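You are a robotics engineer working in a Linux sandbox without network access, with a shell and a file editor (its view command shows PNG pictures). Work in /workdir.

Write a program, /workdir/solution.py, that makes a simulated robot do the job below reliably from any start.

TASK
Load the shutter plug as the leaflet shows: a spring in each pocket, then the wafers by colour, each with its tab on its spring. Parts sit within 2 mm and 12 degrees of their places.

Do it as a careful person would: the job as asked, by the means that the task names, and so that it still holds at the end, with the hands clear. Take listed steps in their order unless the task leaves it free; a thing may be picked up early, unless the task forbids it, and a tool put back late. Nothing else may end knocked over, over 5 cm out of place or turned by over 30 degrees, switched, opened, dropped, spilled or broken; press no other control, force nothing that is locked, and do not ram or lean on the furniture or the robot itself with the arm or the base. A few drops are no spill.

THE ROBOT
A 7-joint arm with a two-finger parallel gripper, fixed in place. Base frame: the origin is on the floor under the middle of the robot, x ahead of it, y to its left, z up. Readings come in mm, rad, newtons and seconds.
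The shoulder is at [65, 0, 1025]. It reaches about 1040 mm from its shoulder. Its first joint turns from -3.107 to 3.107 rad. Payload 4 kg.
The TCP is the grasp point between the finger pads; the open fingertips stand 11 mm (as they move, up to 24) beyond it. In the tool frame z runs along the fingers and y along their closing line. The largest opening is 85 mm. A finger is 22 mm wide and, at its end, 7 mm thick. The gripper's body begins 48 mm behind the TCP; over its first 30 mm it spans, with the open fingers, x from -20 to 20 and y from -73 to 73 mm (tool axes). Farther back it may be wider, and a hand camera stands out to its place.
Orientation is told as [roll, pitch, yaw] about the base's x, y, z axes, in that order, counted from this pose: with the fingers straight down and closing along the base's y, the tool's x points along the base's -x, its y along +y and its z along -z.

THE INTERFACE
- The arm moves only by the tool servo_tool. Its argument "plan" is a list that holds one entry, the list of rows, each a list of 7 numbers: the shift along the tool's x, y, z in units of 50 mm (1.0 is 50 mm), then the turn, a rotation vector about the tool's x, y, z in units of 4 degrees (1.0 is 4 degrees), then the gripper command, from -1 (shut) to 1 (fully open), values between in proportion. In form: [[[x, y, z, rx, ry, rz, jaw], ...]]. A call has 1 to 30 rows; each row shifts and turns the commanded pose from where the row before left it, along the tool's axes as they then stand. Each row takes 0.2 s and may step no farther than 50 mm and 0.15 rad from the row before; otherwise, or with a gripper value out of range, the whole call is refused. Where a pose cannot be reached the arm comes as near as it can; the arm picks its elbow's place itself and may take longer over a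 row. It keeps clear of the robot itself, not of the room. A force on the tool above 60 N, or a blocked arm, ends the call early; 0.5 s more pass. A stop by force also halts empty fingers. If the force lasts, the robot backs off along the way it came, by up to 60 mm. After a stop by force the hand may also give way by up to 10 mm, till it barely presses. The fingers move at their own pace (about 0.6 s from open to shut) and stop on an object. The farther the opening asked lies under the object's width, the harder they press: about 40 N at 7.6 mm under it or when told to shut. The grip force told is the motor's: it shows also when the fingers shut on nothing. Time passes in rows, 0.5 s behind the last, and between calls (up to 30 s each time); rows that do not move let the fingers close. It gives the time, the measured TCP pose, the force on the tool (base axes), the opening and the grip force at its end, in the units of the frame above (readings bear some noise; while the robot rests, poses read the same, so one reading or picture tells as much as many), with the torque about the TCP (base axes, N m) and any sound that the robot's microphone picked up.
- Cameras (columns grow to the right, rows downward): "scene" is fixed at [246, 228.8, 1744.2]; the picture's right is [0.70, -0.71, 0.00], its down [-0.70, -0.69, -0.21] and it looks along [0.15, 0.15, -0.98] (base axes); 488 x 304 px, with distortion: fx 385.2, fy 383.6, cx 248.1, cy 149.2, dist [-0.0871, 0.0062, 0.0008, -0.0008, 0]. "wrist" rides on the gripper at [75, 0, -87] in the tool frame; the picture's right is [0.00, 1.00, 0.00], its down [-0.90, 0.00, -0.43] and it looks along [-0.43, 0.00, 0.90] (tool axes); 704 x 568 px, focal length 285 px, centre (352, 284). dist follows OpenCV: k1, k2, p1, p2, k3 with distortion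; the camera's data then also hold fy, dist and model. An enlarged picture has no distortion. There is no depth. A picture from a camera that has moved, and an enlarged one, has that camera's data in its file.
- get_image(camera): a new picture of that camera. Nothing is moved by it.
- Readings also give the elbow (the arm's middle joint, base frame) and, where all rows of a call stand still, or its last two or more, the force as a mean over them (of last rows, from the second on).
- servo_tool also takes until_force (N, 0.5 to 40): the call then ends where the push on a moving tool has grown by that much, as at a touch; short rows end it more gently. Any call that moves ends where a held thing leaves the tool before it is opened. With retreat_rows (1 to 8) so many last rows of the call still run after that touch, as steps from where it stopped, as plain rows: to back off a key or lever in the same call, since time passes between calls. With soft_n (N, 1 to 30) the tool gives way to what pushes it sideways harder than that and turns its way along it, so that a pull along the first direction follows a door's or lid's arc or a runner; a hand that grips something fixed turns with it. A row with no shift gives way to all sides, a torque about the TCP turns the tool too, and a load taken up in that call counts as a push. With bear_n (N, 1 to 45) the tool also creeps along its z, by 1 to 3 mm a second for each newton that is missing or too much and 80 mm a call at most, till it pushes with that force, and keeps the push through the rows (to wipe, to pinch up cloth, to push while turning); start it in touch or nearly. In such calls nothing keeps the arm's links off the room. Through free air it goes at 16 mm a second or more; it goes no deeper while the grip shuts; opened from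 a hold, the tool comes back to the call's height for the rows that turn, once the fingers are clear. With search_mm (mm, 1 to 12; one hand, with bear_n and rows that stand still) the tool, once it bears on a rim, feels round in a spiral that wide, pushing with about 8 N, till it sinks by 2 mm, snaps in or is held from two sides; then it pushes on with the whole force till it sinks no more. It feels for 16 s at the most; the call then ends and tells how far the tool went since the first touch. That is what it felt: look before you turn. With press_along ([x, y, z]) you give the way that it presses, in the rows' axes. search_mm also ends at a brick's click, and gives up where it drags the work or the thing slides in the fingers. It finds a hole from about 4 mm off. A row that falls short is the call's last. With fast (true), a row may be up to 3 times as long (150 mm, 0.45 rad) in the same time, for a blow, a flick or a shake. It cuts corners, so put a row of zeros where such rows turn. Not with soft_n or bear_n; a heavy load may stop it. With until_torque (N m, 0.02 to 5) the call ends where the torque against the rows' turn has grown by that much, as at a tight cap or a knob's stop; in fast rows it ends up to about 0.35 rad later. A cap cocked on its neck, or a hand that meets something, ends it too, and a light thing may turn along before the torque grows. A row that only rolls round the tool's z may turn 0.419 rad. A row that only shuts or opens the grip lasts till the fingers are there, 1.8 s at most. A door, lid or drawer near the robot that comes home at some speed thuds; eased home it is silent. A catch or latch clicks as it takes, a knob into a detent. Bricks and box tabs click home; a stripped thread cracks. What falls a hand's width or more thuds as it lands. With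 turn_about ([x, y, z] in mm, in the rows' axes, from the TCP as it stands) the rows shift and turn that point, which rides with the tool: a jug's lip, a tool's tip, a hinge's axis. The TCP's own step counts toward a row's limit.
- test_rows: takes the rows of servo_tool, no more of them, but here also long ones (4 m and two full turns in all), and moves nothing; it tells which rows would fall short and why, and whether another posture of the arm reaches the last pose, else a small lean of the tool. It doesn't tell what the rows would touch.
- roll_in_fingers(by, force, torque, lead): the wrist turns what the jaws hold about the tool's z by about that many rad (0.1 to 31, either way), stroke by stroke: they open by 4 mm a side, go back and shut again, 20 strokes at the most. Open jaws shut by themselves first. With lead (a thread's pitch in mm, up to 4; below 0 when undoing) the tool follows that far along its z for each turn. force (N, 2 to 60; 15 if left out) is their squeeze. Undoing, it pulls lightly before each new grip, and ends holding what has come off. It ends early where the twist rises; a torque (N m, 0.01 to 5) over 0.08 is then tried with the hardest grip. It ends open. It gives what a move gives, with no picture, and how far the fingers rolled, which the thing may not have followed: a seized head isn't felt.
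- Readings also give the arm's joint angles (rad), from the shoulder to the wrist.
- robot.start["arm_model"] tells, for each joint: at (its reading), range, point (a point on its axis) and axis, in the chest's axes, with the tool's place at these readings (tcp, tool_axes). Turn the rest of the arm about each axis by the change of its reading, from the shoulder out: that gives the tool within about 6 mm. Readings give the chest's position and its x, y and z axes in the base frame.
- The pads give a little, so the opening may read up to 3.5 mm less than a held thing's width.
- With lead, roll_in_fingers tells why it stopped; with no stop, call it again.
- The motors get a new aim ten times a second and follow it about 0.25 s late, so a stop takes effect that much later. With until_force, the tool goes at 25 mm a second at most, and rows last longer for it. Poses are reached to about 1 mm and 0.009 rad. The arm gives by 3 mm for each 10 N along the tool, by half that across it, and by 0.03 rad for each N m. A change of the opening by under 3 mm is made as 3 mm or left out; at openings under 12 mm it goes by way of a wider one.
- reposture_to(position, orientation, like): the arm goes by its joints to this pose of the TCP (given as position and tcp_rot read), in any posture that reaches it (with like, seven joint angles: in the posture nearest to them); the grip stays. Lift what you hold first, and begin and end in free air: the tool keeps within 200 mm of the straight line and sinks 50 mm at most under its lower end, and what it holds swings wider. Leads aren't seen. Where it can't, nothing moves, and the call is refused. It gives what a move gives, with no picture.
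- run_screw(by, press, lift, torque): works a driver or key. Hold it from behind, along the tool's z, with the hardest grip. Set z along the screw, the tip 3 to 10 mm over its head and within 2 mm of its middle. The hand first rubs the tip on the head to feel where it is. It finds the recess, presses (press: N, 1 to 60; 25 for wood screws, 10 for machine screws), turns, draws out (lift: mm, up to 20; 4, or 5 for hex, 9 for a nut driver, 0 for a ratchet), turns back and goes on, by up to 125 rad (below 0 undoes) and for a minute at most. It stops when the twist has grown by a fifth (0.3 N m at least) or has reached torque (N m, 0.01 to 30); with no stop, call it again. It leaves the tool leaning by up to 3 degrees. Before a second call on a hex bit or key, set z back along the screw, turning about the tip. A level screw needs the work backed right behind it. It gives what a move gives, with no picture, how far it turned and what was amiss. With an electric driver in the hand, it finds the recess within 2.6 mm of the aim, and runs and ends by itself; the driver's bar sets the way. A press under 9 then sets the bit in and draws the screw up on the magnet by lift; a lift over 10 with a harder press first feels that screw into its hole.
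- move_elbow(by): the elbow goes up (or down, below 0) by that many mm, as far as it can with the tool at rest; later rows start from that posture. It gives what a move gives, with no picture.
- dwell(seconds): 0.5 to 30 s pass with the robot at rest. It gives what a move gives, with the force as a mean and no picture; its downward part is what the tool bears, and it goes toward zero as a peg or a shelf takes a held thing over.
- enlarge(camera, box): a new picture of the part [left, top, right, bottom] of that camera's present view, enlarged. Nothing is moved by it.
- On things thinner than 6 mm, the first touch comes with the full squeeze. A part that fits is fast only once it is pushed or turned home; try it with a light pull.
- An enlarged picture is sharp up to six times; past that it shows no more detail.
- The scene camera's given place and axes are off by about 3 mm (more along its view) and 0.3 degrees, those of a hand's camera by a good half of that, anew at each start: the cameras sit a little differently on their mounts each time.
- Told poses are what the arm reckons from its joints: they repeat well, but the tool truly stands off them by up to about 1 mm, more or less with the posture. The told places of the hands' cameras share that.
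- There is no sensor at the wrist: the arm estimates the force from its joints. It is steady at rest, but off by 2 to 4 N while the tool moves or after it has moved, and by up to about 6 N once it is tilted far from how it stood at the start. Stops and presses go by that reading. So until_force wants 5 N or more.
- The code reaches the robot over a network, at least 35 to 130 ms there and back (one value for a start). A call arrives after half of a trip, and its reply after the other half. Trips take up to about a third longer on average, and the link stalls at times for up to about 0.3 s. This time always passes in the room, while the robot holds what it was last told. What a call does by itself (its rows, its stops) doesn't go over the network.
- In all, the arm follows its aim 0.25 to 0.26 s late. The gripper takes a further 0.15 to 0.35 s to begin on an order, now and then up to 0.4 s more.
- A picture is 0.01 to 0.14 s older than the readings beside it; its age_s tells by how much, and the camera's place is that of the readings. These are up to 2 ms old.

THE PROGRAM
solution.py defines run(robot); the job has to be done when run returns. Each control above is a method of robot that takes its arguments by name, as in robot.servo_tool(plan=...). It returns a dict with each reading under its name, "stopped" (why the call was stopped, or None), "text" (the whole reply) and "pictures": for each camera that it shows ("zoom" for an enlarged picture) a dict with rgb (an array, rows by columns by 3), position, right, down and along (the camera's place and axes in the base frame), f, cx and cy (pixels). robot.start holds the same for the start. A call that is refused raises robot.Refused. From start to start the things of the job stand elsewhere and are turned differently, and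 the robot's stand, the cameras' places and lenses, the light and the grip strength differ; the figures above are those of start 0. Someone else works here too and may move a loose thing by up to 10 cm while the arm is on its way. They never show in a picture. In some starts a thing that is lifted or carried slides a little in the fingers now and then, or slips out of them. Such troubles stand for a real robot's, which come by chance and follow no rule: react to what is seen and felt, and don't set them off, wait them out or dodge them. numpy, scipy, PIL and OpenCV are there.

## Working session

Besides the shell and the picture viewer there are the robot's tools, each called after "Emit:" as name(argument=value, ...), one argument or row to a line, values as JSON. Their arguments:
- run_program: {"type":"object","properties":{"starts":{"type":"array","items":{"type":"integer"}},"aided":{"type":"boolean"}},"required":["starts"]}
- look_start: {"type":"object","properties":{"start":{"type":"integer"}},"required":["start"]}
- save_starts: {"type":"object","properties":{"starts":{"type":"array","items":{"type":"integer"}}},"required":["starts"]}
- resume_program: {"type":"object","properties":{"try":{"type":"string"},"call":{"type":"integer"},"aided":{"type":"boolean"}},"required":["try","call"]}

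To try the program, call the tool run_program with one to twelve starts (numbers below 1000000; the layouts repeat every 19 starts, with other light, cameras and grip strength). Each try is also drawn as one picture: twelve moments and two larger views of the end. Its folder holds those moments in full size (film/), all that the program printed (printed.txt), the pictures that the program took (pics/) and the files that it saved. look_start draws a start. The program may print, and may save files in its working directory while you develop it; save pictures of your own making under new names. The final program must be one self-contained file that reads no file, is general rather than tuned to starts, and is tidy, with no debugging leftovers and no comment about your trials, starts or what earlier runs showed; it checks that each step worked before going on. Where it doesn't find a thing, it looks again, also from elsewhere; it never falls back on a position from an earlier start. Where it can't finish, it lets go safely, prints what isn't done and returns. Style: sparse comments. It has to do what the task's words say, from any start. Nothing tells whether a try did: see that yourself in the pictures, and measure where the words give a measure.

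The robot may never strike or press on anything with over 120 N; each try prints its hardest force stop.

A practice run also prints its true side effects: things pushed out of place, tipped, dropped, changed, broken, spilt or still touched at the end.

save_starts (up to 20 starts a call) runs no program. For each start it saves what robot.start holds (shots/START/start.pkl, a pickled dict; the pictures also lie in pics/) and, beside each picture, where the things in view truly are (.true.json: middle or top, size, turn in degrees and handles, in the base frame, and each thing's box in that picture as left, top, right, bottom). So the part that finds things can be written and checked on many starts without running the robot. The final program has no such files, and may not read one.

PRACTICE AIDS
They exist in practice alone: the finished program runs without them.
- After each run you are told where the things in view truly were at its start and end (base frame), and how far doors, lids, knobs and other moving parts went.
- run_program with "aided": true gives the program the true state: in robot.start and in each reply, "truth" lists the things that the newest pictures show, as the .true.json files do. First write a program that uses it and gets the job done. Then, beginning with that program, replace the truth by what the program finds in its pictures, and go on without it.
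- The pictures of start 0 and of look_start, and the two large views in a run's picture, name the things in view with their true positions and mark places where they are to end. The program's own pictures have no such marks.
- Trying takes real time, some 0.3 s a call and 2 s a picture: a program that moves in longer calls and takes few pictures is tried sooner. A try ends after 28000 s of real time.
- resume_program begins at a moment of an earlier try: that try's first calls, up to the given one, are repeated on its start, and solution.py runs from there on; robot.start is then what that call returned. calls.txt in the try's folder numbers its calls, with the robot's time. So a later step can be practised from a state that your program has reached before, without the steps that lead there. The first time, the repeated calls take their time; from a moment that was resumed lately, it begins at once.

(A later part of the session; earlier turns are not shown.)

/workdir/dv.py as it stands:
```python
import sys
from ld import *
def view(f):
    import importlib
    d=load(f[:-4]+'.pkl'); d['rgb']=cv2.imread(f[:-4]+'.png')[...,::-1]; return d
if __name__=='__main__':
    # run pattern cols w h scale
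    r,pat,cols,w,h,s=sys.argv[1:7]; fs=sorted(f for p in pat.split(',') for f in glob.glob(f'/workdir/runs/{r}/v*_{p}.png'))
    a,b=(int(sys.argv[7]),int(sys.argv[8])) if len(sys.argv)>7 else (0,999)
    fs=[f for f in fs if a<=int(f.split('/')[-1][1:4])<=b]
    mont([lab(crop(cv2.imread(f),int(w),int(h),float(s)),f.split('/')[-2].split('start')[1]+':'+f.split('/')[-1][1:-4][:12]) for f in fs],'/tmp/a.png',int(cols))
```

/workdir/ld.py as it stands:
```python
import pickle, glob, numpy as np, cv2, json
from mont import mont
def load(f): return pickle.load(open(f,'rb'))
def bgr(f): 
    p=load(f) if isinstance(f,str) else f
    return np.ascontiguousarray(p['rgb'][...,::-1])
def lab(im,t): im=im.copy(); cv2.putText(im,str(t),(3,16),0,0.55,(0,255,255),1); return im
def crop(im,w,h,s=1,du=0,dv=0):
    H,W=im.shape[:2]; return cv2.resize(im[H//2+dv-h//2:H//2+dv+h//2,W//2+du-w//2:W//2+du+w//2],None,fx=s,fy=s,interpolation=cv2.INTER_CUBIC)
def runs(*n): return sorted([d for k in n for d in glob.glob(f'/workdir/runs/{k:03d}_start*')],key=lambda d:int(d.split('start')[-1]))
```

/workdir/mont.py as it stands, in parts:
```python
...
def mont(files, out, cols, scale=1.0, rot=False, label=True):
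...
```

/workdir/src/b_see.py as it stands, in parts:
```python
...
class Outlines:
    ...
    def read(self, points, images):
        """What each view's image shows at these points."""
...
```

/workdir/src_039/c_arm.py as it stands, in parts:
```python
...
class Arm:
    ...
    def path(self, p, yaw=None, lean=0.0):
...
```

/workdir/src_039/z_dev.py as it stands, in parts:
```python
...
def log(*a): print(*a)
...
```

```bash
cd /workdir && cat src/b_see.py
```

```text
class Map:
    """A picture laid flat on the level plane through centre; its axes are turned by yaw."""

    def __init__(self, view, centre, yaw, half, res):
        self.centre, self.axes, self.res = np.array(centre, float), rz(yaw)[:, :2], res
        self.mid = np.round(np.broadcast_to(half, 2) / res)
        cols, rows = np.meshgrid(np.arange(2 * self.mid[0] + 1), np.arange(2 * self.mid[1] + 1))
        self.points = self.place(np.stack([cols, rows], -1))
        shrink = res * view.f[0] / np.linalg.norm(self.centre - view.at)
        self.rgb = view.sample(self.points, blur(view.rgb, 0.4 * shrink) if shrink > 1.3 else None)
        self.grey = self.rgb.mean(2)
        self.seen = view.inside(self.points)

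    def place(self, cell):
        return self.centre + (np.asarray(cell) - self.mid) * self.res @ self.axes.T

    def away(self, point):
        return np.linalg.norm((self.points - point)[..., :2], axis=-1)

    def disc(self, width):
        return cv2.getStructuringElement(cv2.MORPH_ELLIPSE, (int(width / self.res) | 1,) * 2)

    def wider_than(self, mask, width):
        return cv2.morphologyEx(mask.astype(np.uint8), cv2.MORPH_OPEN, self.disc(width)) > 0

    def closed(self, mask, width):
        return cv2.morphologyEx(mask.astype(np.uint8), cv2.MORPH_CLOSE, self.disc(width)) > 0

    def broad(self, mask, width):
        """The parts of a mask that are wider than this, with their fringes."""
        return cv2.dilate(self.wider_than(mask, width).astype(np.uint8), self.disc(width / 2)) > 0


def warmth(rgb):
    return np.log((rgb[..., 0] + 4) / (rgb[..., 2] + 4))


def peaks(score, least, apart, most=40):
    """Local maxima as (score, [column, row]), the best first."""
    score, found = score.copy(), []
    while len(found) < most:
        _, top, _, cell = cv2.minMaxLoc(score)
        if top < least:
            break
        found.append((top, np.array(cell, float)))
        cv2.circle(score, cell, int(apart), -1e9, -1)
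    return found


def turned(shape, deg, half, res):
    """A square template of shape(x, y), turned by deg."""
    t = np.arange(-round(half / res), round(half / res) + 1) * res
    x, y = np.meshgrid(t, t)
    c, s = np.cos(np.radians(deg)), np.sin(np.radians(deg))
    return shape(c * x + s * y, c * y - s * x).astype(np.float32)


def best_turn(img, shape, angles, half, res, allowed=None):
    """(score, cell, angle) where the turned template answers most strongly."""
    best = (-np.inf, None, None)
    for deg in angles:
        score = cv2.filter2D(img, -1, turned(shape, deg, half, res), borderType=cv2.BORDER_REPLICATE)
        _, top, _, cell = cv2.minMaxLoc(score, None if allowed is None else allowed.astype(np.uint8))
        if top > best[0]:
            best = (top, np.array(cell, float), deg)
    return best


def contrast(inner, outer):
    """A template that gives the mean over inner less the mean over the rest of outer."""
    rest = outer & ~inner
    return inner / inner.sum() - rest / rest.sum()


def blue_spots(view, bench):
    """Places that may be the plug's blue end, the nearest to the robot first."""
    flat = Map(view, np.append(view.at[:2], bench + 45), 0, 450, 1.5)
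    blue = (warmth(flat.rgb) < -0.55) & (flat.rgb[..., 2] > 45) & flat.seen
    count, _, stats, cells = cv2.connectedComponentsWithStats(blue.astype(np.uint8))
    spots = [flat.place(cells[k]) for k in range(1, count) if 40 < stats[k, cv2.CC_STAT_AREA] * flat.res ** 2 < 600]
    return sorted(spots, key=np.linalg.norm)


def slid_by(view, plug, yaw):
    """How far the plug has slid along its axis, told by the rim of its blue end; None if that is not seen."""
    flat = Map(view, plug + PLUG_R * UP, yaw, (45, 2), 0.1)
    blue = np.flatnonzero(((warmth(flat.rgb) < -0.55) & flat.seen).mean(0) > 0.5)
    return (blue[-1] - flat.mid[0]) * flat.res + 22.7 if len(blue) > 10 else None


def slot_pattern(x, y):
    holes = np.zeros(x.shape, bool)
    for slot in range(6):
        dx = x - (slot - 2.5) * PITCH
        holes |= (abs(dx) < 1.3) & (abs(y) < 6) | (np.hypot(dx, y - side_of(slot) * POCKET_Y) < 2.3)
    return contrast(holes, (abs(x) < 21) & (abs(y) < 10.5))


def plug_grey(view, plug, yaw):
    return np.median(Map(view, plug + 9 * UP, yaw, (20, 9), 0.3).rgb.reshape(-1, 3), axis=0)


def rough_plug(view, ring):
    """Centre and yaw of the slot pattern beside the blue end."""
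    flat = Map(view, ring, 0, 60, 0.4)
    _, cell, yaw = best_turn(-np.log(flat.grey + 12), slot_pattern, range(0, 180, 3), 24, flat.res,
                             abs(flat.away(ring) - 26) < 10)
    centre = flat.place(cell)
    if (centre - ring) @ rz(yaw)[:, 0] < 0:
        yaw -= 180
    return centre - 9 * UP, yaw


class Wood:
    """Tells the bench top from the things on it by its colour."""

    def __init__(self, rgb, neutral):
        self.neutral, warm = neutral, warmth(rgb)
        wood = warm > np.percentile(warm, 70) - 0.2
        self.warm, self.grey = np.median(warm[wood]), np.median(rgb.mean(-1)[wood])

    def level(self, flat):
        """The bench's brightness in this picture."""
        wood = (abs(warmth(flat.rgb) - self.warm) < 0.15) & (flat.grey > 0.5 * self.grey) & flat.seen
        return np.median(flat.grey[wood]) if wood.mean() > 0.03 else self.grey

    def other(self, flat):
        rgb = blur(flat.rgb, 0.8)
        return ((warmth(rgb) < self.warm - 0.27) | (rgb.mean(2) < 0.4 * self.level(flat))) & flat.seen

    def dark(self, flat):
        return self.other(flat) & (flat.grey < 0.85 * self.level(flat))

    def metal(self, flat):
        """From 0 to 1, how much each cell looks like copper, brass or lit steel."""
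        rgb, level = blur(flat.rgb, 0.7), self.level(flat)
        grey, warm = rgb.mean(2), warmth(rgb) - self.warm
        around = np.maximum(cv2.medianBlur(grey.astype(np.uint8), int(32 / flat.res) | 1), level)
        green = np.log((rgb[..., 1] + 4) / (rgb[..., 0] + 4) * self.neutral[0] / self.neutral[1])
        lit = np.maximum((grey / level - 0.8) / 0.2, np.where(flat.broad(warm < -0.2, 9), 0.35, 1))
        steel = np.minimum.reduce([(-warm - 0.1) / 0.2, lit, (0.1 - green) / 0.04])
        steel *= ~flat.broad((warm < -0.2) & (lit > 0.35), 9)
        bright = np.minimum((grey / around - 1.13) / 0.14, (0.2 - green) / 0.04)
        return np.maximum.reduce([(warm - 0.2) / 0.15, steel, bright]).clip(0, 1).astype(np.float32) * flat.seen

    def paper(self, flat):
        paper = (warmth(flat.rgb) < self.warm - 0.2) & (flat.grey > 1.15 * self.level(flat)) & flat.seen
        return flat.wider_than(paper, 13)


def wire(flat, wood):
    """How much each cell stands out as fine bright wire."""
    return cv2.morphologyEx(blur(flat.rgb[..., 2], 0.6), cv2.MORPH_TOPHAT, flat.disc(1.7)) / wood.grey


def glints(flat, wood):
    return blur(wire(flat, wood), 1.3 / flat.res) / 0.04


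def patches(flat, wood):
    metal = wood.metal(flat) > 0.7
    return blur(np.float32(metal & ~flat.broad(metal, 7.5)), 3.5 / flat.res) / 0.12


def spots_in(view, bench, wood, sign, apart):
    """Places on the bench, away from the leaflet, where the sign of a part reaches 1."""
    middle = view.lift(view.at + view.ray(np.array(view.grey.shape[::-1]) / 2), bench + 8)
    flat = Map(view, middle, 0, 0.68 * (view.at[2] - bench) * 704 / view.f[0], 0.33)
    score, paper = sign(flat, wood) * view.inside(flat.points, 8), wood.paper(flat)
    spots = [flat.place(cell) for _, cell in peaks(score, 1, apart / flat.res, 25)]
    return [spot for spot in spots if paper[(flat.away(spot) < 35) & flat.seen].mean() < 0.08]


def ring_at(view, near, reach):
    """Centre of the coil seen end-on at the height of near, and how clearly it shows."""
    flat = Map(view, near, 0, reach + 4, 0.08)
    img = np.log(blur(flat.rgb[..., 2], 0.8) + 12)
    shape = lambda x, y: contrast(abs(np.hypot(x, y) - 1.8) < 0.27, abs(np.hypot(x, y) - 1.8) < 0.85)
    _, cell, _ = best_turn(img, shape, [0], 2.8, flat.res, flat.away(near) < reach)
    a = np.radians(np.arange(0, 360, 10))
    band = lambda *radii: np.mean([map_coordinates(img, cell[::-1, None] + r / flat.res * np.array(
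        [np.sin(a), np.cos(a)]), order=1) for r in radii], axis=0)
    rise = band(1.65, 1.8, 1.95) - (band(0.9, 1.1) + band(2.4, 2.6)) / 2
    return flat.place(cell), np.percentile(rise, 25)


def coil_at(view, near, reach, wood):
    """Centre and yaw of a spring that lies on its side, and how clearly it shows."""
    flat = Map(view, near, 0, reach + 9, 0.15)
    shape = lambda x, y: contrast((abs(x) < 5.5) & (abs(y) < 2.1), (abs(x) < 7.5) & (abs(y) < 4.1))
    score, cell, yaw = best_turn(wire(flat, wood).clip(0, 0.2), shape, range(0, 180, 3), 8.6, flat.res,
                                 flat.away(near) < reach)
    return flat.place(cell), yaw, score


def spring_at(view, floor, reach, wood):
    """(middle of its top, None) of a standing spring, (middle, yaw) of a lying one, or None."""
    top, clear = ring_at(view, floor + SPRING_TOP * UP, reach)
    middle, yaw, score = coil_at(view, floor + 2 * UP, reach, wood)
    log('ring', top, round(clear, 2), 'coil', middle, yaw, round(score, 3))  #D
    if clear > 0.3:
        return top, None
    return (middle, yaw) if score > 0.06 else None


def height_of(view, point, other_view, other_point):
    """The height at which two lines of sight pass each other."""
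    rays = np.array([point - view.at, other_view.at - other_point]).T
    return (view.at + rays[:, 0] * np.linalg.lstsq(rays, other_view.at - view.at, rcond=None)[0][0])[2]


def pocket_shine(view, top):
    """How bright a ring in a pocket's mouth is beside the plug round it."""
    flat = Map(view, top, 0, 8, 0.1)
    img = np.log(flat.grey + 12)
    a = np.radians(np.arange(0, 360, 10))
    cells = np.mgrid[-8:9, -8:9].reshape(2, -1, 1) + flat.mid[0] + 1.8 / flat.res * np.array([[np.sin(a)], [np.cos(a)]])
    return np.percentile(map_coordinates(img, cells, order=1), 25, axis=1).max() - np.median(img)


def pocket_states(view, plug, yaw, slots):
    """By slot, how its pocket is: 'empty', 'filled', or 'perched' for a spring that has not sunk in."""
    tops = [plug + rz(yaw) @ [(slot - 2.5) * PITCH, side_of(slot) * POCKET_Y, 7.5] for slot in slots]
    rings = [ring_at(view, top, 3) for top in tops]
    offsets = np.reshape([ring - top for (ring, _), top in zip(rings, tops)], (-1, 3))
    seen = np.array([clear > 0.17 for _, clear in rings])
    shift = np.median(offsets[seen], axis=0) if seen.sum() > 2 else np.zeros(3)
    log('pockets', np.array([pocket_shine(view, top + shift) for top in tops]), np.array([r[1] for r in rings]), np.linalg.norm(offsets - shift, axis=1))  #D
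    return {slot: 'empty' if pocket_shine(view, top + shift) < -0.32 else 'filled' if np.linalg.norm(off - shift) < 1.3
            else 'perched' for slot, top, off in zip(slots, tops, offsets)}


def room_map(flat, things):
    """Gives the distance of points from the nearest thing in a map; below 0 inside one."""
    room = flat.res * (distance_transform_edt(~things) - distance_transform_edt(things))
    if not things.any():
        room[:] = 99
    cell = lambda points: ((points - flat.centre) @ flat.axes / flat.res + flat.mid)[..., ::-1].T
    return lambda points: map_coordinates(room, cell(np.atleast_2d(points)), order=1, mode='nearest')


def leaflet_area(flat, wood):
    """The part of a map that the standing leaflet covers."""
    paper = wood.paper(flat).astype(np.uint8)
    area = np.zeros_like(paper)
    paper[flat.points[..., :2] @ unit(flat.centre[:2]) < np.linalg.norm(flat.centre[:2])] = 0
    if paper.any():
        cv2.fillConvexPoly(area, cv2.convexHull(cv2.findNonZero(paper)), 1)
    return area > 0


def front_edge(flat):
    """The y, in the map's axes, at which the bench ends toward the robot."""
    rows = np.percentile(flat.grey[:int(flat.mid[1])], 70, axis=1)
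    return (gaussian_filter1d(rows, 1.5, order=1).argmax() - flat.mid[1]) * flat.res


RACK_HEIGHT, RACK_PITCH, WAFER_TOP = 19.0, 28.0, 34.0


def rack_shape(x, y):
    ends = contrast((abs(abs(x) - 76) < 10) & (abs(y) < 18), (abs(abs(x) - 81) < 15) & (abs(y) < 28))
    return (ends + contrast((abs(x) < 86) & (abs(y) < 18), (abs(x) < 96) & (abs(y) < 28))) / 2


def find_rack(view, near, wood):
    """Centre of the top and yaw of the long dark wafer rack, or None."""
    flat = Map(view, near, 0, 330, 2.0)
    dark = flat.closed(wood.dark(flat), 18).astype(np.float32)
    on_bench = blur((flat.seen & ~wood.other(flat)).astype(np.float32), 60 / flat.res) > 0.4
    _, cell, yaw = best_turn(dark, rack_shape, range(0, 180, 4), 101, flat.res, on_bench)
    score, cell, yaw = best_turn(dark, rack_shape, np.arange(yaw - 3, yaw + 3.1), 101, flat.res,
                                 flat.away(flat.place(cell)) < 15)
    log('rack score', score)  #D
    return (flat.place(cell), yaw) if score > 0.62 else None


def metal_of(rgb, neutral):
    """Names a wafer's colour, given a grey thing's colour in the same light."""
    r, g, b = np.log((np.asarray(rgb) + 3) / (np.asarray(neutral) + 3))
    if r - b < 0.35:
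        return 'steel'
    return 'copper' if r - g > 0.45 * (r - b) else 'brass'


def wafer_from_above(view, near, yaw):
    """The wafer that stands in the rack near a place: (top's middle, yaw, side of its tab, metal) or None."""
    flat = Map(view, near, yaw, 20, 0.2)
    neutral = np.median(flat.rgb[flat.away(near) < 10], axis=0)
    bright = np.log((flat.rgb + 8) / (neutral + 8)).max(2).clip(0, 0.4)
    shape = lambda x, y: contrast((abs(x) < 1) & (abs(y) < 7), (abs(x) < 2.2) & (abs(y) < 8.3))
    score, cell, turn = best_turn(bright, shape, range(-12, 13, 2), 9, flat.res,
                                  (blur(bright, 4 / flat.res) < 0.15) & (flat.away(near) < 10))
    if score < 0.15:
        return None
    rows = [(s, y, -s, 0) for s in (-1, 1) for y in np.arange(-6.5, 6.6, 0.5)]
    rows = np.array(rows + [(x, s * 7.0, 0, -s) for s in (-1, 1) for x in np.arange(-0.6, 0.61, 0.15)])
    points, steps = np.insert(rows[:, :2], 2, -1.5, axis=1), np.insert(rows[:, 2:], 2, 0, axis=1)
    x, share = fit_edges(view, lambda x: (points @ rz(x[3]).T + x[:3], steps @ rz(x[3]).T),
                         [*flat.place(cell), yaw + turn], 0, np.array([0, 0, 30, 0]), view.rgb.max(2))
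    if share < 0.3:
        return None
    centre, yaw = x[:3], x[3]
    # The tab shifts the outline toward one edge of the rack.
    probes = np.array([[(u, s * 17.6, RACK_HEIGHT - WAFER_TOP) for u in range(-8, 9)] for s in (1, -1)])
    probes = probes @ rz(yaw).T + centre
    beyond = abs(np.median(warmth(view.sample(probes)), axis=1) - warmth(neutral)) > 0.25
    tab = np.sign((np.where(beyond, 1, -1) * view.inside(probes).all(1)) @ [1, -1])
    top = Map(view, centre, yaw, (0.6, 6.6), 0.1).rgb.reshape(-1, 3)
    top = np.median(top[np.argsort(top.max(1))[:len(top) // 2]], axis=0)
    return centre - tab * 1.3 * rz(yaw)[:, 1], yaw, tab, metal_of(top, neutral)


def wafer_from_side(view, top, R, reach):
    """Fits a standing wafer seen edge-on, R's x pointing to the camera; gives its top's middle and the share."""
    rows = [(x, s, 0.3, 0, -s) for s in (-1, 1) for x in np.arange(-5, 5.1, 0.5)]
    rows = np.array(rows + [(s * 5.7, y, 1.2, -s, 0) for s in (-1, 1) for y in np.arange(-0.6, 0.61, 0.06)])
    points, steps = rows[:, :3] @ R.T, rows[:, 3:] @ R[:, :2].T
    found, share = fit_edges(view, lambda x: (points + view.lift(x, top[2]), steps), top, reach, 0.01, view.rgb.max(2))
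    return view.lift(found, top[2]), share


def slot_states(view, plug, yaw, neutral):
    """For each slot: None if it is empty, else its wafer's metal and whether the tab lies on the spring."""
    def patch(slot, y, z, half):
        centre = plug + rz(yaw) @ [(slot - 2.5) * PITCH, side_of(slot) * y, z]
        return Map(view, centre, yaw, half, 0.1).rgb.reshape(-1, 3) / neutral.max()

    states = []
    for slot in range(6):
        top = np.median(np.vstack([patch(slot, y, 12.4, (0.5, 0.8)) for y in (-4.4, 4.4)]), axis=0)
        tab = np.percentile(patch(slot, POCKET_Y, 7.5, 0.9).max(1), 65)
        log('slot', slot, top.max(), tab)  #D
        states.append((metal_of(top * neutral.max(), neutral), tab > 0.8) if top.max() > 0.6 else None)
    return states


def wafer_surface():
    """(points, normals scaled by area) of a wafer: x toward the tab, y toward the top, z across its faces."""
    rim = np.array([(2.6, -11), (5.7, -9.8), (5.7, 4.6), (8.5, 4.6), (8.5, 5.4), (5.7, 7.2), (5.7, 9.8), (2.6, 11),
                    (-2.6, 11), (-5.7, 9.8), (-5.7, -9.8), (-2.6, -11)], np.float32)
    window = np.array([(2.55, -5.2), (-2.55, -5.2), (-2.55, 8), (2.55, 8)], np.float32)
    rows = [(x, y, z, 0, 0, 2.4 * z) for x in (-4.9, -3.35, -1.3, 1.3, 3.35, 4.9) for y in np.linspace(-10, 10, 14)
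            for z in (-1, 1) if abs(x) > 2 or not -5.2 < y < 8]
    rows += [(x, y, z, 0, 0, 3 * z) for x, y in ((6.4, 5.2), (6.4, 6.2), (7.6, 5.2)) for z in (-1, 1)]
    for loop in (rim, window):
        for a, b in zip(loop, np.roll(loop, -1, axis=0)):
            count = int(np.ceil(np.linalg.norm(b - a) / 2))
            area = 2 * (b - a)[::-1] * [1, -1] / count
            rows += [(*(a + (b - a) * (k + 0.5) / count), 0, *area, 0) for k in range(count)]
    rows = np.array(rows, np.float32)
    return rows[:, :3], rows[:, 3:]


WAFER, WAFER_NORMALS = wafer_surface()


class Outlines:
    """The outlines of small metal things in several views of a place."""

    def __init__(self, views, near, bench, wood):
        self.views, self.near, self.bench = views, near, bench
        self.flats = [Map(view, near, 0, 60, 0.25) for view in views]
        self.masks = [wood.metal(flat) for flat in self.flats]
        self.whole = [mask.copy() for mask in self.masks]
        self.raised = self.flats[0].wider_than(wood.other(self.flats[0]), 12)[self.flats[0].away(near) < 25].any()

    def space(self, half, height):
        grid = np.moveaxis(np.mgrid[-half:half + 1, -half:half + 1, 1:height + 1], 0, -1)
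        return grid.reshape(-1, height, 3) + [*self.near[:2], self.bench]

    def seeds(self, half):
        """The points of space that show as metal in all views."""
        grid = self.space(half, 56)
        return grid[self.read(grid, self.masks).min(0) > 0.6]

    def others(self, body):
        """The points of space that show as metal in all views, and beside this wafer in most of them."""
        grid = self.space(36, int(WAFER_TOP))
        return grid[(self.read(grid, self.whole).min(0) > 0.6) & (self.read(grid, self.covers(body)).sum(0) < 1.5)]

    def covers(self, body):
        """What a wafer hides in each view."""
        covers = [np.zeros_like(mask) for mask in self.masks]
        for view, flat, cover in zip(self.views, self.flats, covers):
            cells = [(view.lift(point, self.near[2]) - self.near)[:2] / flat.res + flat.mid for point in body]
            cv2.fillConvexPoly(cover, cv2.convexHull(np.int32(cells)), 1)
        return [cv2.dilate(cover, flat.disc(3)) for cover, flat in zip(covers, self.flats)]

    def read(self, points, images):
        """What each view's image shows at these points."""
        values = []
        for view, flat, img in zip(self.views, self.flats, images):
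            at = (view.at - self.near).astype(np.float32)
            rays = (points - view.at).astype(np.float32)
            u, v = ((at[k] - rays[..., k] * at[2] / rays[..., 2]) / flat.res + int(flat.mid[k]) for k in (0, 1))
            values.append(cv2.remap(img, u, v, cv2.INTER_LINEAR))
        return np.array(values)

    def show(self, middles, turns, images):
        """For wafers in these poses, by view and surface point: its area, how far it faces up, what is seen there."""
        areas = [((unit(view.at - middles)[:, None] @ turns)[:, 0] @ WAFER_NORMALS.T).clip(0) for view in self.views]
        lit = (1.5 * turns[:, 2] @ unit(WAFER_NORMALS).T).clip(0, 1)
        return np.array(areas), lit, self.read(WAFER @ turns.transpose(0, 2, 1) + middles[:, None], images)

    def fit(self, seeds, count=1500):
        """(middle, axes, share of its lit outline that is metal) of the wafer that fits best through the seeds."""
        rng, turns = np.random.default_rng(0), Rot.random(count, random_state=0)
        middles = rng.choice(seeds, count) - turns.apply(rng.choice(WAFER, count))
        flips = Rot.from_rotvec(np.vstack([np.zeros((9, 3)), np.pi * np.eye(3)]))
        for step in np.geomspace(2.5, 0.06, 16):
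            masks, scores = [blur(mask, 0.7 + 1.5 * step) for mask in self.masks], np.full(count, -np.inf)
            for _ in range(int(np.clip(6000 / count, 5, 25))):
                size = step * rng.uniform(0, 1.5, (count, 1))
                moved = middles + size * rng.normal(size=(count, 3))
                spun = Rot.from_rotvec(0.15 * size * rng.normal(size=(count, 3))) * turns * flips[rng.integers(12, size=count)]
                rest = self.bench - (spun.as_matrix()[:, 2] @ WAFER.T).min(1)
                moved[:, 2] = moved[:, 2].clip(rest - 0.5, rest + (50 if self.raised else 1.2))
                areas, lit, metal = self.show(moved, spun.as_matrix(), masks)
                score = (areas * (0.6 + 0.4 * lit) * (metal - 0.15 - 0.35 * lit)).sum((0, 2))
                better = score > scores
                middles[better], turns[better], scores[better] = moved[better], spun[better], score[better]
            count = max(count * 2 // 3, 20)
            keep = np.argsort(-scores)[:count]
            middles, turns = middles[keep], turns[keep]
        areas, lit, metal = self.show(middles[:1], turns[:1].as_matrix(), self.masks)
        return middles[0], turns[0].as_matrix(), (areas * lit * metal).sum() / (areas * lit).sum()

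    def erase(self, body):
        for mask, cover in zip(self.masks, self.covers(body)):
            mask[cover > 0] = 0.3

    def colour(self, middle, turn):
        areas, lit, rgb = self.show(middle[None], turn[None], [flat.rgb for flat in self.flats])
        rgb = rgb[areas * lit > 0.4]
        return np.median(rgb[(rgb.max(1) <= max(240, rgb.max(1).min()))], axis=0)
```

```bash
cd /workdir && cat src/a_head.py src/c_arm.py; cat src/z_dev.py build.sh off.py t_stray.py
```

```text
"""Loads the shutter plug: six springs into the pockets, then six wafers by colour."""
from itertools import product

import cv2
import numpy as np
from scipy.ndimage import distance_transform_edt, gaussian_filter1d, map_coordinates
from scipy.optimize import least_squares
from scipy.spatial import cKDTree
from scipy.spatial.transform import Rotation as Rot

FLIP = np.diag([-1.0, 1.0, -1.0])
UP = np.array([0.0, 0.0, 1.0])
CAM_AT = np.array([75.1, 0.0, -87.9])
CAM_AXES = np.array([[0, 1, 0], [-0.9025, 0, -0.4307], [-0.4307, 0, 0.9025]]).T
TIP = 24.0


def rz(deg):
    return Rot.from_euler('z', deg, degrees=True).as_matrix()


def down(yaw, lean=0.0):
    return rz(yaw) @ FLIP @ Rot.from_euler('y', lean, degrees=True).as_matrix()


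def wrap(deg):
    return (deg + 180) % 360 - 180


def unit(v):
    return v / np.linalg.norm(v, axis=-1, keepdims=True)


def blur(img, sigma):
    return cv2.GaussianBlur(img, (0, 0), sigma)


class View:
    """A picture with its camera's place."""

    def __init__(self, pic, at, axes):
        self.rgb = pic['rgb'].astype(np.float32)
        self.grey = self.rgb.mean(2)
        self.f = np.array([pic['f'], pic.get('fy', pic['f'])])
        self.c = np.array([pic['cx'], pic['cy']]) - 0.5
        self.at, self.axes = np.asarray(at, float), axes

    def px(self, points):
        q = (np.asarray(points) - self.at) @ self.axes
        return self.c + self.f * q[..., :2] / np.maximum(q[..., 2:], 1e-3)

    def ray(self, uv):
        return self.axes @ np.append((np.asarray(uv) - self.c) / self.f, 1.0)

    def lift(self, point, z):
        """The point at height z on the line of sight through the given one."""
        return self.at + (point - self.at) * (z - self.at[2]) / (point[2] - self.at[2])

    def sample(self, points, img=None):
        uv = self.px(points).astype(np.float32)
        return cv2.remap(self.rgb if img is None else img, uv[..., 0], uv[..., 1], cv2.INTER_LINEAR,
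                         borderMode=cv2.BORDER_REPLICATE)

    def inside(self, points, margin=0):
        uv = self.px(points)
        return ((uv >= margin) & (uv < np.array(self.grey.shape[::-1]) - 1 - margin)).all(-1)


def edge_offsets(img, uv, normal, span):
    """Where brightness rises most steeply along each normal, and how steeply."""
    t = np.arange(-span, span + 0.01, 0.5)
    line = uv[:, None] + normal[:, None] * t[None, :, None]
    side = normal[:, None, ::-1] * [-1, 1]
    profile = np.mean([map_coordinates(img, (line + k * side).T[::-1], order=1, mode='nearest').T
                       for k in (-2, -1, 0, 1, 2)], axis=0)
    rise = gaussian_filter1d(profile, 2, axis=1, order=1, mode='nearest') * 2
    k, i = np.clip(rise.argmax(1), 1, len(t) - 2), np.arange(len(uv))
    a, b, c = rise[i, k - 1], rise[i, k], rise[i, k + 1]
    return t[k] + 0.5 * np.clip(0.5 * (a - c) / np.minimum(a - 2 * b + c, -1e-9), -1, 1), b


def fit_edges(view, model, x, reach, stiff=0.0, light=None):
    """Fits model(x) -> (edge points, steps toward their bright side); x[:3] is a shift.

    Returns x and the share of the points that lie on an edge.
    """
    img = np.log((view.grey if light is None else light) + 12)

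    def shown(x):
        points, steps = model(x)
        uv = view.px(points)
        return uv, unit(view.px(points + 0.02 * steps) - uv)

    x = np.array(x, float)
    if reach:
        gy, gx = (np.clip(g, -0.04, 0.04) for g in np.gradient(blur(img, 2.5)))
        uv, normal = shown(x)
        shifts = np.mgrid[-reach:reach + 1:3, -reach:reach + 1:3].reshape(2, -1).T
        u, v = np.clip(uv.round().astype(int) + shifts[:, None], 0, np.array(img.shape[::-1]) - 1).T
        best = shifts[(gx[v, u].T @ normal[:, 0] + gy[v, u].T @ normal[:, 1]).argmax()]
        depth = (model(x)[0].mean(0) - view.at) @ view.axes[:, 2]
        x[:3] += view.axes[:, :2] @ (best / view.f) * depth
    start = x.copy()
    for span in (9, 5, 3):
        uv, normal = shown(x)
        off, rise = edge_offsets(img, uv, normal, span)
        seen = (rise > 0.015) & view.inside(model(x)[0], 3)
        if seen.sum() < 12:
            return x, 0.0
        goal = uv + normal * off[:, None]
        misfit = lambda x: ((view.px(model(x)[0]) - goal) * normal).sum(1)[seen]
        x = least_squares(lambda x: np.append(misfit(x), stiff * (x - start)), x, loss='cauchy', f_scale=0.7).x
    return x, float((abs(misfit(x)) < 1.2).sum() / len(seen))


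def find_mount(pic):
    """The hand camera's true place in the tool frame, from the side faces of the shut fingers."""
    rows = []
    for s in (-1, 1):
        rows += [(s * 5.7, z, -s, 0) for z in np.arange(-11, 6, 0.5)]
        rows += [(s * 5.7, z, s, 0) for z in np.arange(14, 20, 0.5)]
        rows += [(s * y, -13.35, 0, 1) for y in np.arange(1.6, 5.3, 0.2)]
        rows += [(s * y, 20.7, 0, 1) for y in np.arange(0.02, 0.5, 0.025)]
    rows = np.array(rows)
    points, steps = np.insert(rows[:, :2], 0, 11, axis=1), np.insert(rows[:, 2:], 0, 0, axis=1)
    model = lambda x: (points * [1, 1 + x[3] / 5.7, 1] + x[:3], steps)
    view = View(pic, CAM_AT, CAM_AXES)
    x, share = max((fit_edges(view, model, [-d / 2, 0, d, 0], 90) for d in range(-6, 7, 3)), key=lambda fit: fit[1])
    return CAM_AT - x[:3], share


PITCH, PLUG_R, POCKET_Y, AXIS_HEIGHT, SPRING_TOP = 6.5, 11.0, 7.8, 36.0, 10.2


def side_of(slot):
    return 1 if slot % 2 == 0 else -1


def slot_edges(slots, pockets):
    """Rims of these slots and pockets in the plug's frame: x from the blue end, y to the first pocket."""
    rows = []
    for slot in slots:
        x, s = (slot - 2.5) * PITCH, side_of(slot)
        for y in np.arange(-5.5, 5.3, 0.5):
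            rows.append((x - s * 1.3, s * y, -s, 0))
            if abs(y) > 3.9:
                rows.append((x + s * 1.3, s * y, s, 0))
        rows += [(x + d, -s * 6.05, 0, -s) for d in (-0.7, -0.35, 0, 0.35, 0.7)]
    for slot in pockets:
        x, s = (slot - 2.5) * PITCH, side_of(slot)
        for a in np.radians(np.arange(-130, 131, 10)):
            rows.append((x + 2.3 * np.sin(a), s * (POCKET_Y + 2.3 * np.cos(a)), np.sin(a), s * np.cos(a)))
    x, y, nx, ny = np.array(rows).T
    z = np.sqrt(PLUG_R ** 2 - y ** 2)
    return np.stack([x, y, z], 1), np.stack([nx, ny, -ny * y / z], 1)


def fit_plug(view, centre, yaw, reach, slots=range(6), pockets=range(6), stiff=0.0):
    points, steps = slot_edges(slots, pockets)
    facing = (unit(points * [0, 1, 1]) * unit((view.at - centre) @ rz(yaw))).sum(1) > 0.3
    points, steps = points[facing], steps[facing]
    x, share = fit_edges(view, lambda x: (points @ rz(x[3]).T + x[:3], steps @ rz(x[3]).T), [*centre, yaw], reach,
                         stiff * np.array([0, 0, 1, 1]))
    return x[:3], x[3], share


SHOULDER, HAND, REACH = np.array([65.0, 0, 1025]), 309.5, 722.0
NEAREST, READY = 275.0, [380, 300, 1040]


def azimuth(point):
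    return bearing(point - [60, 0, 0])


def bearing(direction):
    return np.degrees(np.arctan2(direction[1], direction[0]))


def stretch(p, R):
    """How far the wrist is from the shoulder, with the tool at this pose."""
    return np.linalg.norm(p - HAND * R[:, 2] - SHOULDER)


def within_reach(p, R, reach=REACH):
    """The place p, drawn in toward the robot as far as the arm needs."""
    wrist = p - HAND * R[:, 2] - SHOULDER
    excess = np.hypot(*wrist[:2]) - np.sqrt(reach ** 2 - wrist[2] ** 2)
    return p - max(excess, 0) * unit(wrist * [1, 1, 0])


def jaw_for(gap):
    return gap / 42.5 - 1


class Missed(Exception):
    """A step did not work; it may be tried again."""


class Arm:
    """Moves the tool, keeps track of the commanded pose and takes pictures."""

    def __init__(self, robot):
        self.robot, self.mount, self.jaw = robot, CAM_AT, 1.0
        self.read(robot.start, sync=True)
        self.wide = robot.get_image(camera='wrist')['pictures']['wrist']

    def read(self, reply, sync=False):
        self.reply, self.gap = reply, reply['finger_gap']
        self.p = np.array(reply['position'], float)
        self.R = Rot.from_euler('xyz', reply['tcp_rot']).as_matrix() @ FLIP
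        if sync or reply['stopped']:
            self.aim_p, self.aim_R = self.p.copy(), self.R.copy()

    def at(self, offset):
        return self.p + self.R @ np.asarray(offset, float)

    def yaw(self):
        return np.degrees(np.arctan2(-self.aim_R[0, 1], self.aim_R[1, 1]))

    def row(self, shift=(0, 0, 0), turn=(0, 0, 0)):
        shift, turn = np.round(shift, 1), np.round(turn, 1)
        self.aim_p = self.aim_p + self.aim_R @ shift
        self.aim_R = self.aim_R @ Rot.from_rotvec(turn, degrees=True).as_matrix()
        return [float(v) for v in (*(shift / 50), *(turn / 4), self.jaw)]

    def send(self, rows, hold=2):
        rows = rows + [self.row()] * hold
        for k in range(0, len(rows), 30):
            self.read(self.robot.servo_tool(plan=[rows[k:k + 30]]))
            if self.reply['stopped']:
                raise Missed(self.reply['stopped'])

    def path(self, p, yaw=None, lean=0.0):
        p0, R0 = self.aim_p, self.aim_R
        turn, tilt = 0.0, np.zeros(3)
        if yaw is not None:
            # Turn the way round that keeps the last joint in its range.
            wrist = np.degrees(self.reply['joint angles'][6]) - 180 + azimuth(p0)
            now = wrist + wrap(self.yaw() - wrist)
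            turn = azimuth(p) - 180 + wrap(yaw - azimuth(p) + 180) - now
            tilt = Rot.from_matrix(R0.T @ down(now, lean)).as_rotvec(degrees=True)
        count = int(np.ceil(max(1, np.linalg.norm(p - p0) / 45, np.hypot(turn, np.linalg.norm(tilt)) / 8)))
        rows = []
        for f in np.arange(1, count + 1) / count:
            R = rz(turn * f) @ R0 @ Rot.from_rotvec(tilt * f, degrees=True).as_matrix()
            rows.append(self.row(self.aim_R.T @ (p0 + (p - p0) * f - self.aim_p),
                                 Rot.from_matrix(self.aim_R.T @ R).as_rotvec(degrees=True)))
        return rows

    def go(self, p, yaw=None, lean=0.0, over=None):
        """Moves through free air: straight, or up, across at no less than the height over, and down."""
        p, rows = np.asarray(p, float), []
        if over is not None:
            top = max(over, min(p[2], over + 170))
            if top - self.aim_p[2] > 2:
                rows += self.path(within_reach(np.append(self.aim_p[:2], top), self.aim_R)) + [self.row()]
            if top - p[2] > 2:
                rows += self.path(within_reach(np.append(p[:2], top), down(yaw, lean)), yaw, lean) + [self.row()]
                yaw = None
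        for _ in range(3):
            self.send(rows + self.path(p, yaw, lean), 2)
            rows = []
            if self.astray():
                self.send([], 5)
            pressing = np.linalg.norm(self.reply['contact_force']) > 10
            if self.astray(): log('astray', self.p, self.aim_p, self.reply['joint angles'], self.reply['contact_force'])  #D
            if self.astray(4 if pressing else 12):
                if pressing:
                    self.send(self.path(self.p))
                self.read(self.reply, sync=True)
                raise Missed('the arm did not get there')
            off = self.R.T @ (self.p - self.aim_p)
            twist = Rot.from_matrix(self.aim_R.T @ self.R).as_rotvec()
            self.aim_p = self.aim_p + self.R @ (off - off.clip(-0.5, 0.5))
            self.aim_R = self.aim_R @ Rot.from_rotvec(twist - twist.clip(-0.0045, 0.0045)).as_matrix()
            if np.linalg.norm(self.p - p) < 1.6:
                break
        if np.linalg.norm(self.p - p) > 4:
            raise Missed('the arm did not get there')

    def astray(self, slack=4):
        twist = Rot.from_matrix(self.aim_R.T @ self.R).magnitude()
        return np.linalg.norm(self.p - self.aim_p) > slack or twist > 0.03

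    def shift(self, x, y, z, step=3, hold=2):
        """A slow move by whole millimetres along the tool's axes; gives how far it fell short."""
        before, way = self.p, np.array([x, y, z], float)
        count = int(np.ceil(abs(way).max() / step))
        marks = np.round(way * np.arange(count + 1)[:, None] / count)
        self.send([self.row(d) for d in np.diff(marks, axis=0)], hold)
        return way - self.R.T @ (self.p - before)

    def align(self, offset, goal):
        """Brings a point of the tool to the goal, level with it to a tenth of a millimetre.

        The motors take whole millimetres, so the rest is made by a short rise with the tool tilted.
        """
        before = self.p
        self.send([self.row((0.5, 0.5, 0.5))], 3)
        rows = [self.row(np.where(self.R.T @ (self.p - before) > 0.5, 0.2, -0.2))]
        for _ in range(3):
            miss = self.R.T @ (goal - self.at(offset))
            if not rows and abs(miss[:2]).max() < 0.25 and abs(miss[2]) < 0.75:
                break
            whole = np.round(miss)
            tilt = np.round(2 * np.degrees((miss - whole)[:2] / 10)) / 2
            turn = np.array([tilt[1], -tilt[0], 0])
            rows += [self.row((0, 0, -4)), self.row(turn=turn), self.row((0, 0, -10)), self.row(turn=-turn),
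                     self.row(whole * [1, 1, 0]), self.row((0, 0, 10)), self.row((0, 0, 4 + whole[2]))]
            self.send(rows, 3)
            rows = []
        self.aim_p = self.p.copy()

    def lower(self, *steps):
        """Goes on along the fingers step by step; False as soon as something holds the tool up."""
        short = 0.0
        for step in steps:
            short += self.shift(0, 0, step)[2]
            log('lower', step, round(short, 1), self.p, self.reply['contact_force'])  #D
            if short > 1.3:
                return False
        return True

    def touch(self, step, most, needed=True):
        """Goes on by equal steps, most mm at most, till something holds the tool up; it stays in light touch."""
        short, length = 0.0, np.linalg.norm(step)
        for _ in range(int(most / length)):
            short += self.shift(*step) @ step / length
            log('touch', round(short, 1), self.p, self.reply['contact_force'])  #D
            if short > 1.2:
                return self.send([self.row(-np.round(np.multiply(step, (short - 1.2) / length)))])
        if needed:
            raise Missed('nothing was touched')

    def rise(self, z):
        """Goes up toward this height, as far as the arm can."""
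        self.send(self.path(within_reach(np.append(self.aim_p[:2], max(self.p[2], z)), self.aim_R, REACH + 10)), 4)
        self.read(self.reply, sync=self.astray())

    def unwind(self):
        """Brings the elbow back up if it has swung to the side."""
        if abs(self.reply['joint angles'][2]) > 0.7:
            self.rise(READY[2])
            if self.p[2] < READY[2] - 150:
                raise Missed('the arm does not rise')
            try:
                self.read(self.robot.reposture_to(position=READY, orientation=[0, 0, -1.57],
                                                  like=[0.75, 0.3, 0, 1.5, 0, 1.35, 0.8]), sync=True)
            except self.robot.Refused:
                pass

    def grip(self, gap):
        self.jaw = jaw_for(gap)
        self.send([], 6)

    def pinch(self, width):
        """Shuts the fingers in steps, from about this width on, till they squeeze lightly; False if they never do."""
        for gap in np.arange(max(width - 3.5, 7), 6.5, -3.5):
            self.grip(gap)
            if self.gap > gap + 1.2:
                return self.gap < width + 2
        return False

    def look(self, point=None, width=118):
        """A picture from the hand camera; with a point, enlarged round it."""
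        if point is None:
            pic = self.robot.get_image(camera='wrist')['pictures']['wrist']
        else:
            pic = self.zoom(self.R.T @ (point - self.p), width)
        return View(pic, self.at(self.mount), self.R @ CAM_AXES)

    def zoom(self, offset, width):
        size = np.array(self.wide['rgb'].shape[1::-1])
        box = np.round(width * size / size[0])
        corner = np.clip(np.round(View(self.wide, self.mount, CAM_AXES).px(offset) - box / 2), 0, size - box)
        reply = self.robot.enlarge(camera='wrist', box=[int(v) for v in (*corner, *(corner + box))])
        return reply['pictures']['zoom']


import sys, pickle, traceback, time
_tag = ['v']; _n = [0]
def tag(t, n=1): _tag[:] = [t] * n + ['v']
def log(*a): print(*a)
_zoom, _look, _run = Arm.zoom, Arm.look, run
def _look2(self, *a, **k):
    v = _look(self, *a, **k); _n[0] += 1
    name = _tag.pop(0) if _tag[0] != 'v' else sys._getframe(1).f_code.co_name
    name = f'v{_n[0]:03d}_{name}'
    cv2.imwrite(name + '.png', v.rgb[..., ::-1].astype(np.uint8))
    pickle.dump(dict(f=v.f[0], cx=v.c[0] + .5, cy=v.c[1] + .5, at=v.at, axes=v.axes, p=self.p, R=self.R, mount=self.mount, gap=self.gap), open(name + '.pkl', 'wb'))
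    print(f'      [{name} t={self.reply["t"]}]')
    return v
Arm.look = _look2
_read = Arm.read
def _read2(self, reply, sync=False):
    _read(self, reply, sync)
    if reply['stopped']: print('   STOP', reply['t'], reply['stopped'], reply['position'], reply['finger_gap'])
Arm.read = _read2
def run(robot):
    out = sys.stdout; sys.stdout = open('log.txt', 'w', buffering=1); np.set_printoptions(suppress=True, precision=2, linewidth=200, legacy='1.25')
    t0 = time.time()
    try: _run(robot)
    except Exception: traceback.print_exc(file=sys.stdout); out.write('CRASH\n')
    print('real time', time.time() - t0); sys.stdout = out
#!/bin/bash
cd /workdir
if [ "$1" = final ]; then cat src/a_head.py src/b_see.py src/c_arm.py src/d_job.py | grep -v '#D$' > solution.py
else cat src/a_head.py src/b_see.py src/c_arm.py src/d_job.py $1 src/z_dev.py > solution.py; fi
python3 -m py_compile solution.py && wc -l solution.py
import glob, re, os, sys, numpy as np
def log(*a): pass
def tag(*a): pass
exec(''.join(open(f'/workdir/src/{n}.py').read() for n in ('a_head','b_see','c_arm','d_job')))
from ld import *
import dv
np.set_printoptions(suppress=True,precision=2,linewidth=200,legacy='1.25')
def V(f):
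    d=dv.view(f); v=View(d,d['at'],d['axes']); v.d=d; return v
def mid(v,z): return v.lift(v.at+v.ray([352,284]),z)
def nums(l): return [float(x) for x in re.findall(r'-?\d+\.?\d*(?:e-?\d+)?',l)]
def job_of(d):
    L=open(d+'/log.txt').read().split('\n')
    j=Job.__new__(Job); j.chance=np.random.default_rng(0); j.misses=0; j.spots=[]; j.awkward=[]; j.rack=None; j.open=list(range(6))
    k=[i for i,l in enumerate(L) if l.startswith('plug ') and nums(l)[-1]>.6][0]
    n=nums(L[k]); name=re.search(r'v\d+_\w+',L[k-1]).group()
    j.neutral=plug_grey(V(f'{d}/{name}.png'),np.array(n[:3]),n[3])
    f=[nums(l) for l in L if l.startswith('fit')][:2]; f=np.mean(f,0); j.plug,j.yaw=f[:3],f[3]; j.bench=j.plug[2]-36
    v=V(sorted(glob.glob(d+'/*_over.png'))[0]); flat=Map(v,j.place(0,0,-36),j.yaw,(420,260),1.5)
    j.wood=Wood(flat.rgb[flat.away(j.place(0,-60,0))<130],j.neutral); j.leaflet_room=room_map(flat,leaflet_area(flat,j.wood)); j.front=front_edge(flat)
    j.log=L; j.cradle=j.plug.copy(); j.seated=set()
    return j
def triples(d):
    fs=sorted(glob.glob(d+'/*_three.png'))
    return [fs[k:k+3] for k in range(0,len(fs)-2,3)]
import sys; sys.path.insert(0,'/workdir')
from off import *
ims=[]
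for d in sorted(glob.glob('runs/040_*')+glob.glob('runs/039_*')+glob.glob('runs/036_*')):
    try: j=job_of(d)
    except Exception as e: continue
    sc=[]
    for f in sorted(glob.glob(d+'/*_check.png'))+sorted(glob.glob(d+'/*_slots.png'))[:12]:
        v=V(f); m,yaw,s=coil_at(v,j.place(3,0,4),32,j.wood)
        sc.append(s)
        if s>0.05: 
            print(f,(m-j.plug)@rz(j.yaw),yaw,round(s,3))
            im=cv2.imread(f); cv2.circle(im,tuple(int(x) for x in v.px(m)),50,(0,0,255),2); ims.append(lab(cv2.resize(im,None,fx=.6,fy=.6),f[5:-4]))
    print(d,np.round(sc,3))
mont(ims[:12],'/tmp/a.png',4)
```

```bash
cd /workdir && grep -n "release\|drawn\|^slot" runs/040_start117/log.txt | head -30; tail -5 runs/040_start117/printed.txt; grep -n "28[0-9]\.\|27[0-9]\." runs/040_start117/calls.txt | head -30; python3 - <<'E'
import sys; sys.path.insert(0,'/workdir')
from off import *
ims=[lab(cv2.imread(f),f) for f in ['runs/040_start117/v025_check.png','runs/040_start117/v028_check.png']+sorted(glob.glob('runs/039_start114/v066*png'))+['runs/040_start118/v060_slots.png']]
mont(ims,'/tmp/a.png',2)
E
```

```text
27:slot 0 0 [-16.12   8.98  13.49]
29:drawn [-16.19   7.42   7.39]
31:release [-16.26   7.14   4.09] [0.1, -0.9, 0.5]
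43:slot 2 0 [-3.67  9.17 13.39]
45:drawn [-3.61  7.65  7.68]
47:release [-3.32  7.65  4.59] [0.3, -1.3, 2.0]
59:slot 4 0 [ 9.64 10.17 13.32]
61:drawn [10.36  7.41  7.74]
63:release [10.21  7.7   4.84] [0.5, -1.7, -1.0]
77:slot 1 0 [-9.6  -9.23 13.9 ]
79:drawn [-9.39 -7.46  8.3 ]
81:release [-9.95 -7.18  5.3 ] [-0.5, -1.0, 0.0]
97:slot 3 0 [ 3.15 -9.19 13.7 ]
99:drawn [ 3.01 -6.79  7.6 ]
101:release [ 2.93 -7.    4.9 ] [0.7, -2.4, 1.3]
113:slot 5 0 [16.08 -9.06 13.81]
115:drawn [16.22 -7.86  6.79]
117:release [16.57 -6.92  4.79] [-0.3, -3.9, 2.2]
151:151 271.1 s servo_tool
152:152 273.9 s servo_tool
153:153 275.3 s servo_tool
154:154 276.4 s servo_tool
155:155 277.6 s servo_tool
156:156 278.8 s servo_tool
157:157 280.7 s servo_tool
158:158 282.1 s servo_tool
159:159 283.9 s servo_tool
160:160 284.0 s enlarge
161:161 288.4 s servo_tool
162:162 288.4 s enlarge
```

View /tmp/a.png

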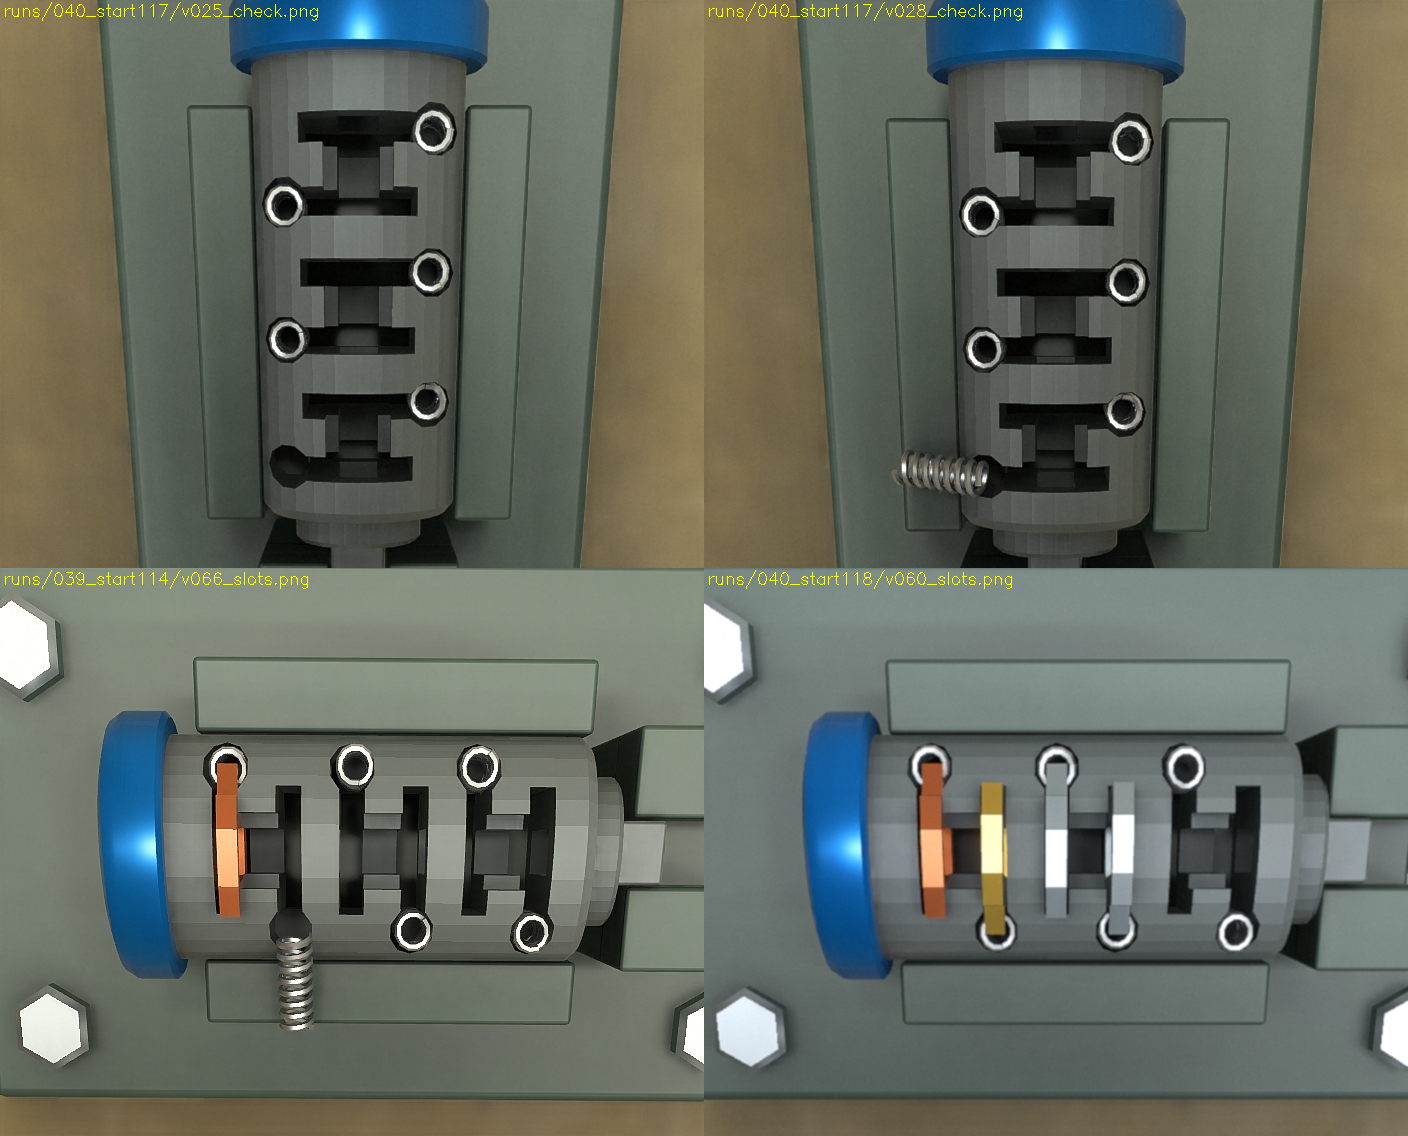

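```bash
cd /workdir && python3 - <<'E'
import glob,re,numpy as np
def nums(l): return [float(x) for x in re.findall(r'-?\d+\.?\d*(?:e-?\d+)?',l)]
rows=[];seen=set()
for f in sorted(glob.glob('runs/0[1-4]*/log.txt')):
    L=open(f).read().split('\n'); slot=None;dr=None
    for i,l in enumerate(L):
        if l.startswith('slot ') and '[' in l: slot=int(l.split()[1])
        if l.startswith('drawn'): dr=nums(l)
        if l.startswith('release') and dr and len(nums(l))==6:
            n=nums(l); key=(f.split('_')[1],slot,tuple(n))
            nxt=[m for m in L[i:i+14] if m.startswith('pockets')]
            if key in seen or not nxt: dr=None; continue
            seen.add(key)
            p=nums(nxt[0])
            if len(p)==18: rows.append((f[5:18],slot,abs(dr[1]),abs(n[1]),n[0]-(slot-2.5)*6.5,n[2],np.hypot(n[3],n[4]),p[slot],p[6+slot],p[12+slot]))
            dr=None
print(len(rows))
a=np.array([r[2:] for r in rows])
np.set_printoptions(suppress=True,precision=2,linewidth=200)
print(np.percentile(a,[0,5,25,50,75,95,100],axis=0))
for r in rows:
    if r[7]<-0.32 or r[9]>1.3: print(r[:2],np.array(r[2:]))
print(np.histogram(a[:,1],np.arange(6.4,8.4,.2)))
print(np.histogram(a[:,4],np.arange(0,7,.5)))
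E
```

```text
198
[[ 6.61  6.55 -0.76  3.78  0.1  -0.34 -0.12  0.  ]
 [ 6.91  6.85 -0.52  4.24  0.4   0.06  0.25  0.08]
 [ 7.25  7.09 -0.24  4.7   0.94  0.19  0.5   0.24]
 [ 7.44  7.29 -0.01  5.02  1.42  0.25  0.61  0.36]
 [ 7.62  7.52  0.2   5.31  2.02  0.32  0.72  0.49]
 [ 7.85  7.7   0.54  5.7   2.99  0.41  0.86  0.68]
 [ 8.45  7.95  1.33  6.21  4.61  0.47  1.08  1.81]]
('040_start117/', 5) [ 7.86  6.92  0.32  4.79  3.91 -0.34 -0.12  1.81]
(array([ 1,  5, 27, 47, 51, 38, 25,  4,  0]), array([6.4, 6.6, 6.8, 7. , 7.2, 7.4, 7.6, 7.8, 8. , 8.2]))
(array([17, 39, 51, 38, 26, 17,  4,  5,  0,  1,  0,  0,  0]), array([0. , 0.5, 1. , 1.5, 2. , 2.5, 3. , 3.5, 4. , 4.5, 5. , 5.5, 6. , 6.5]))
```

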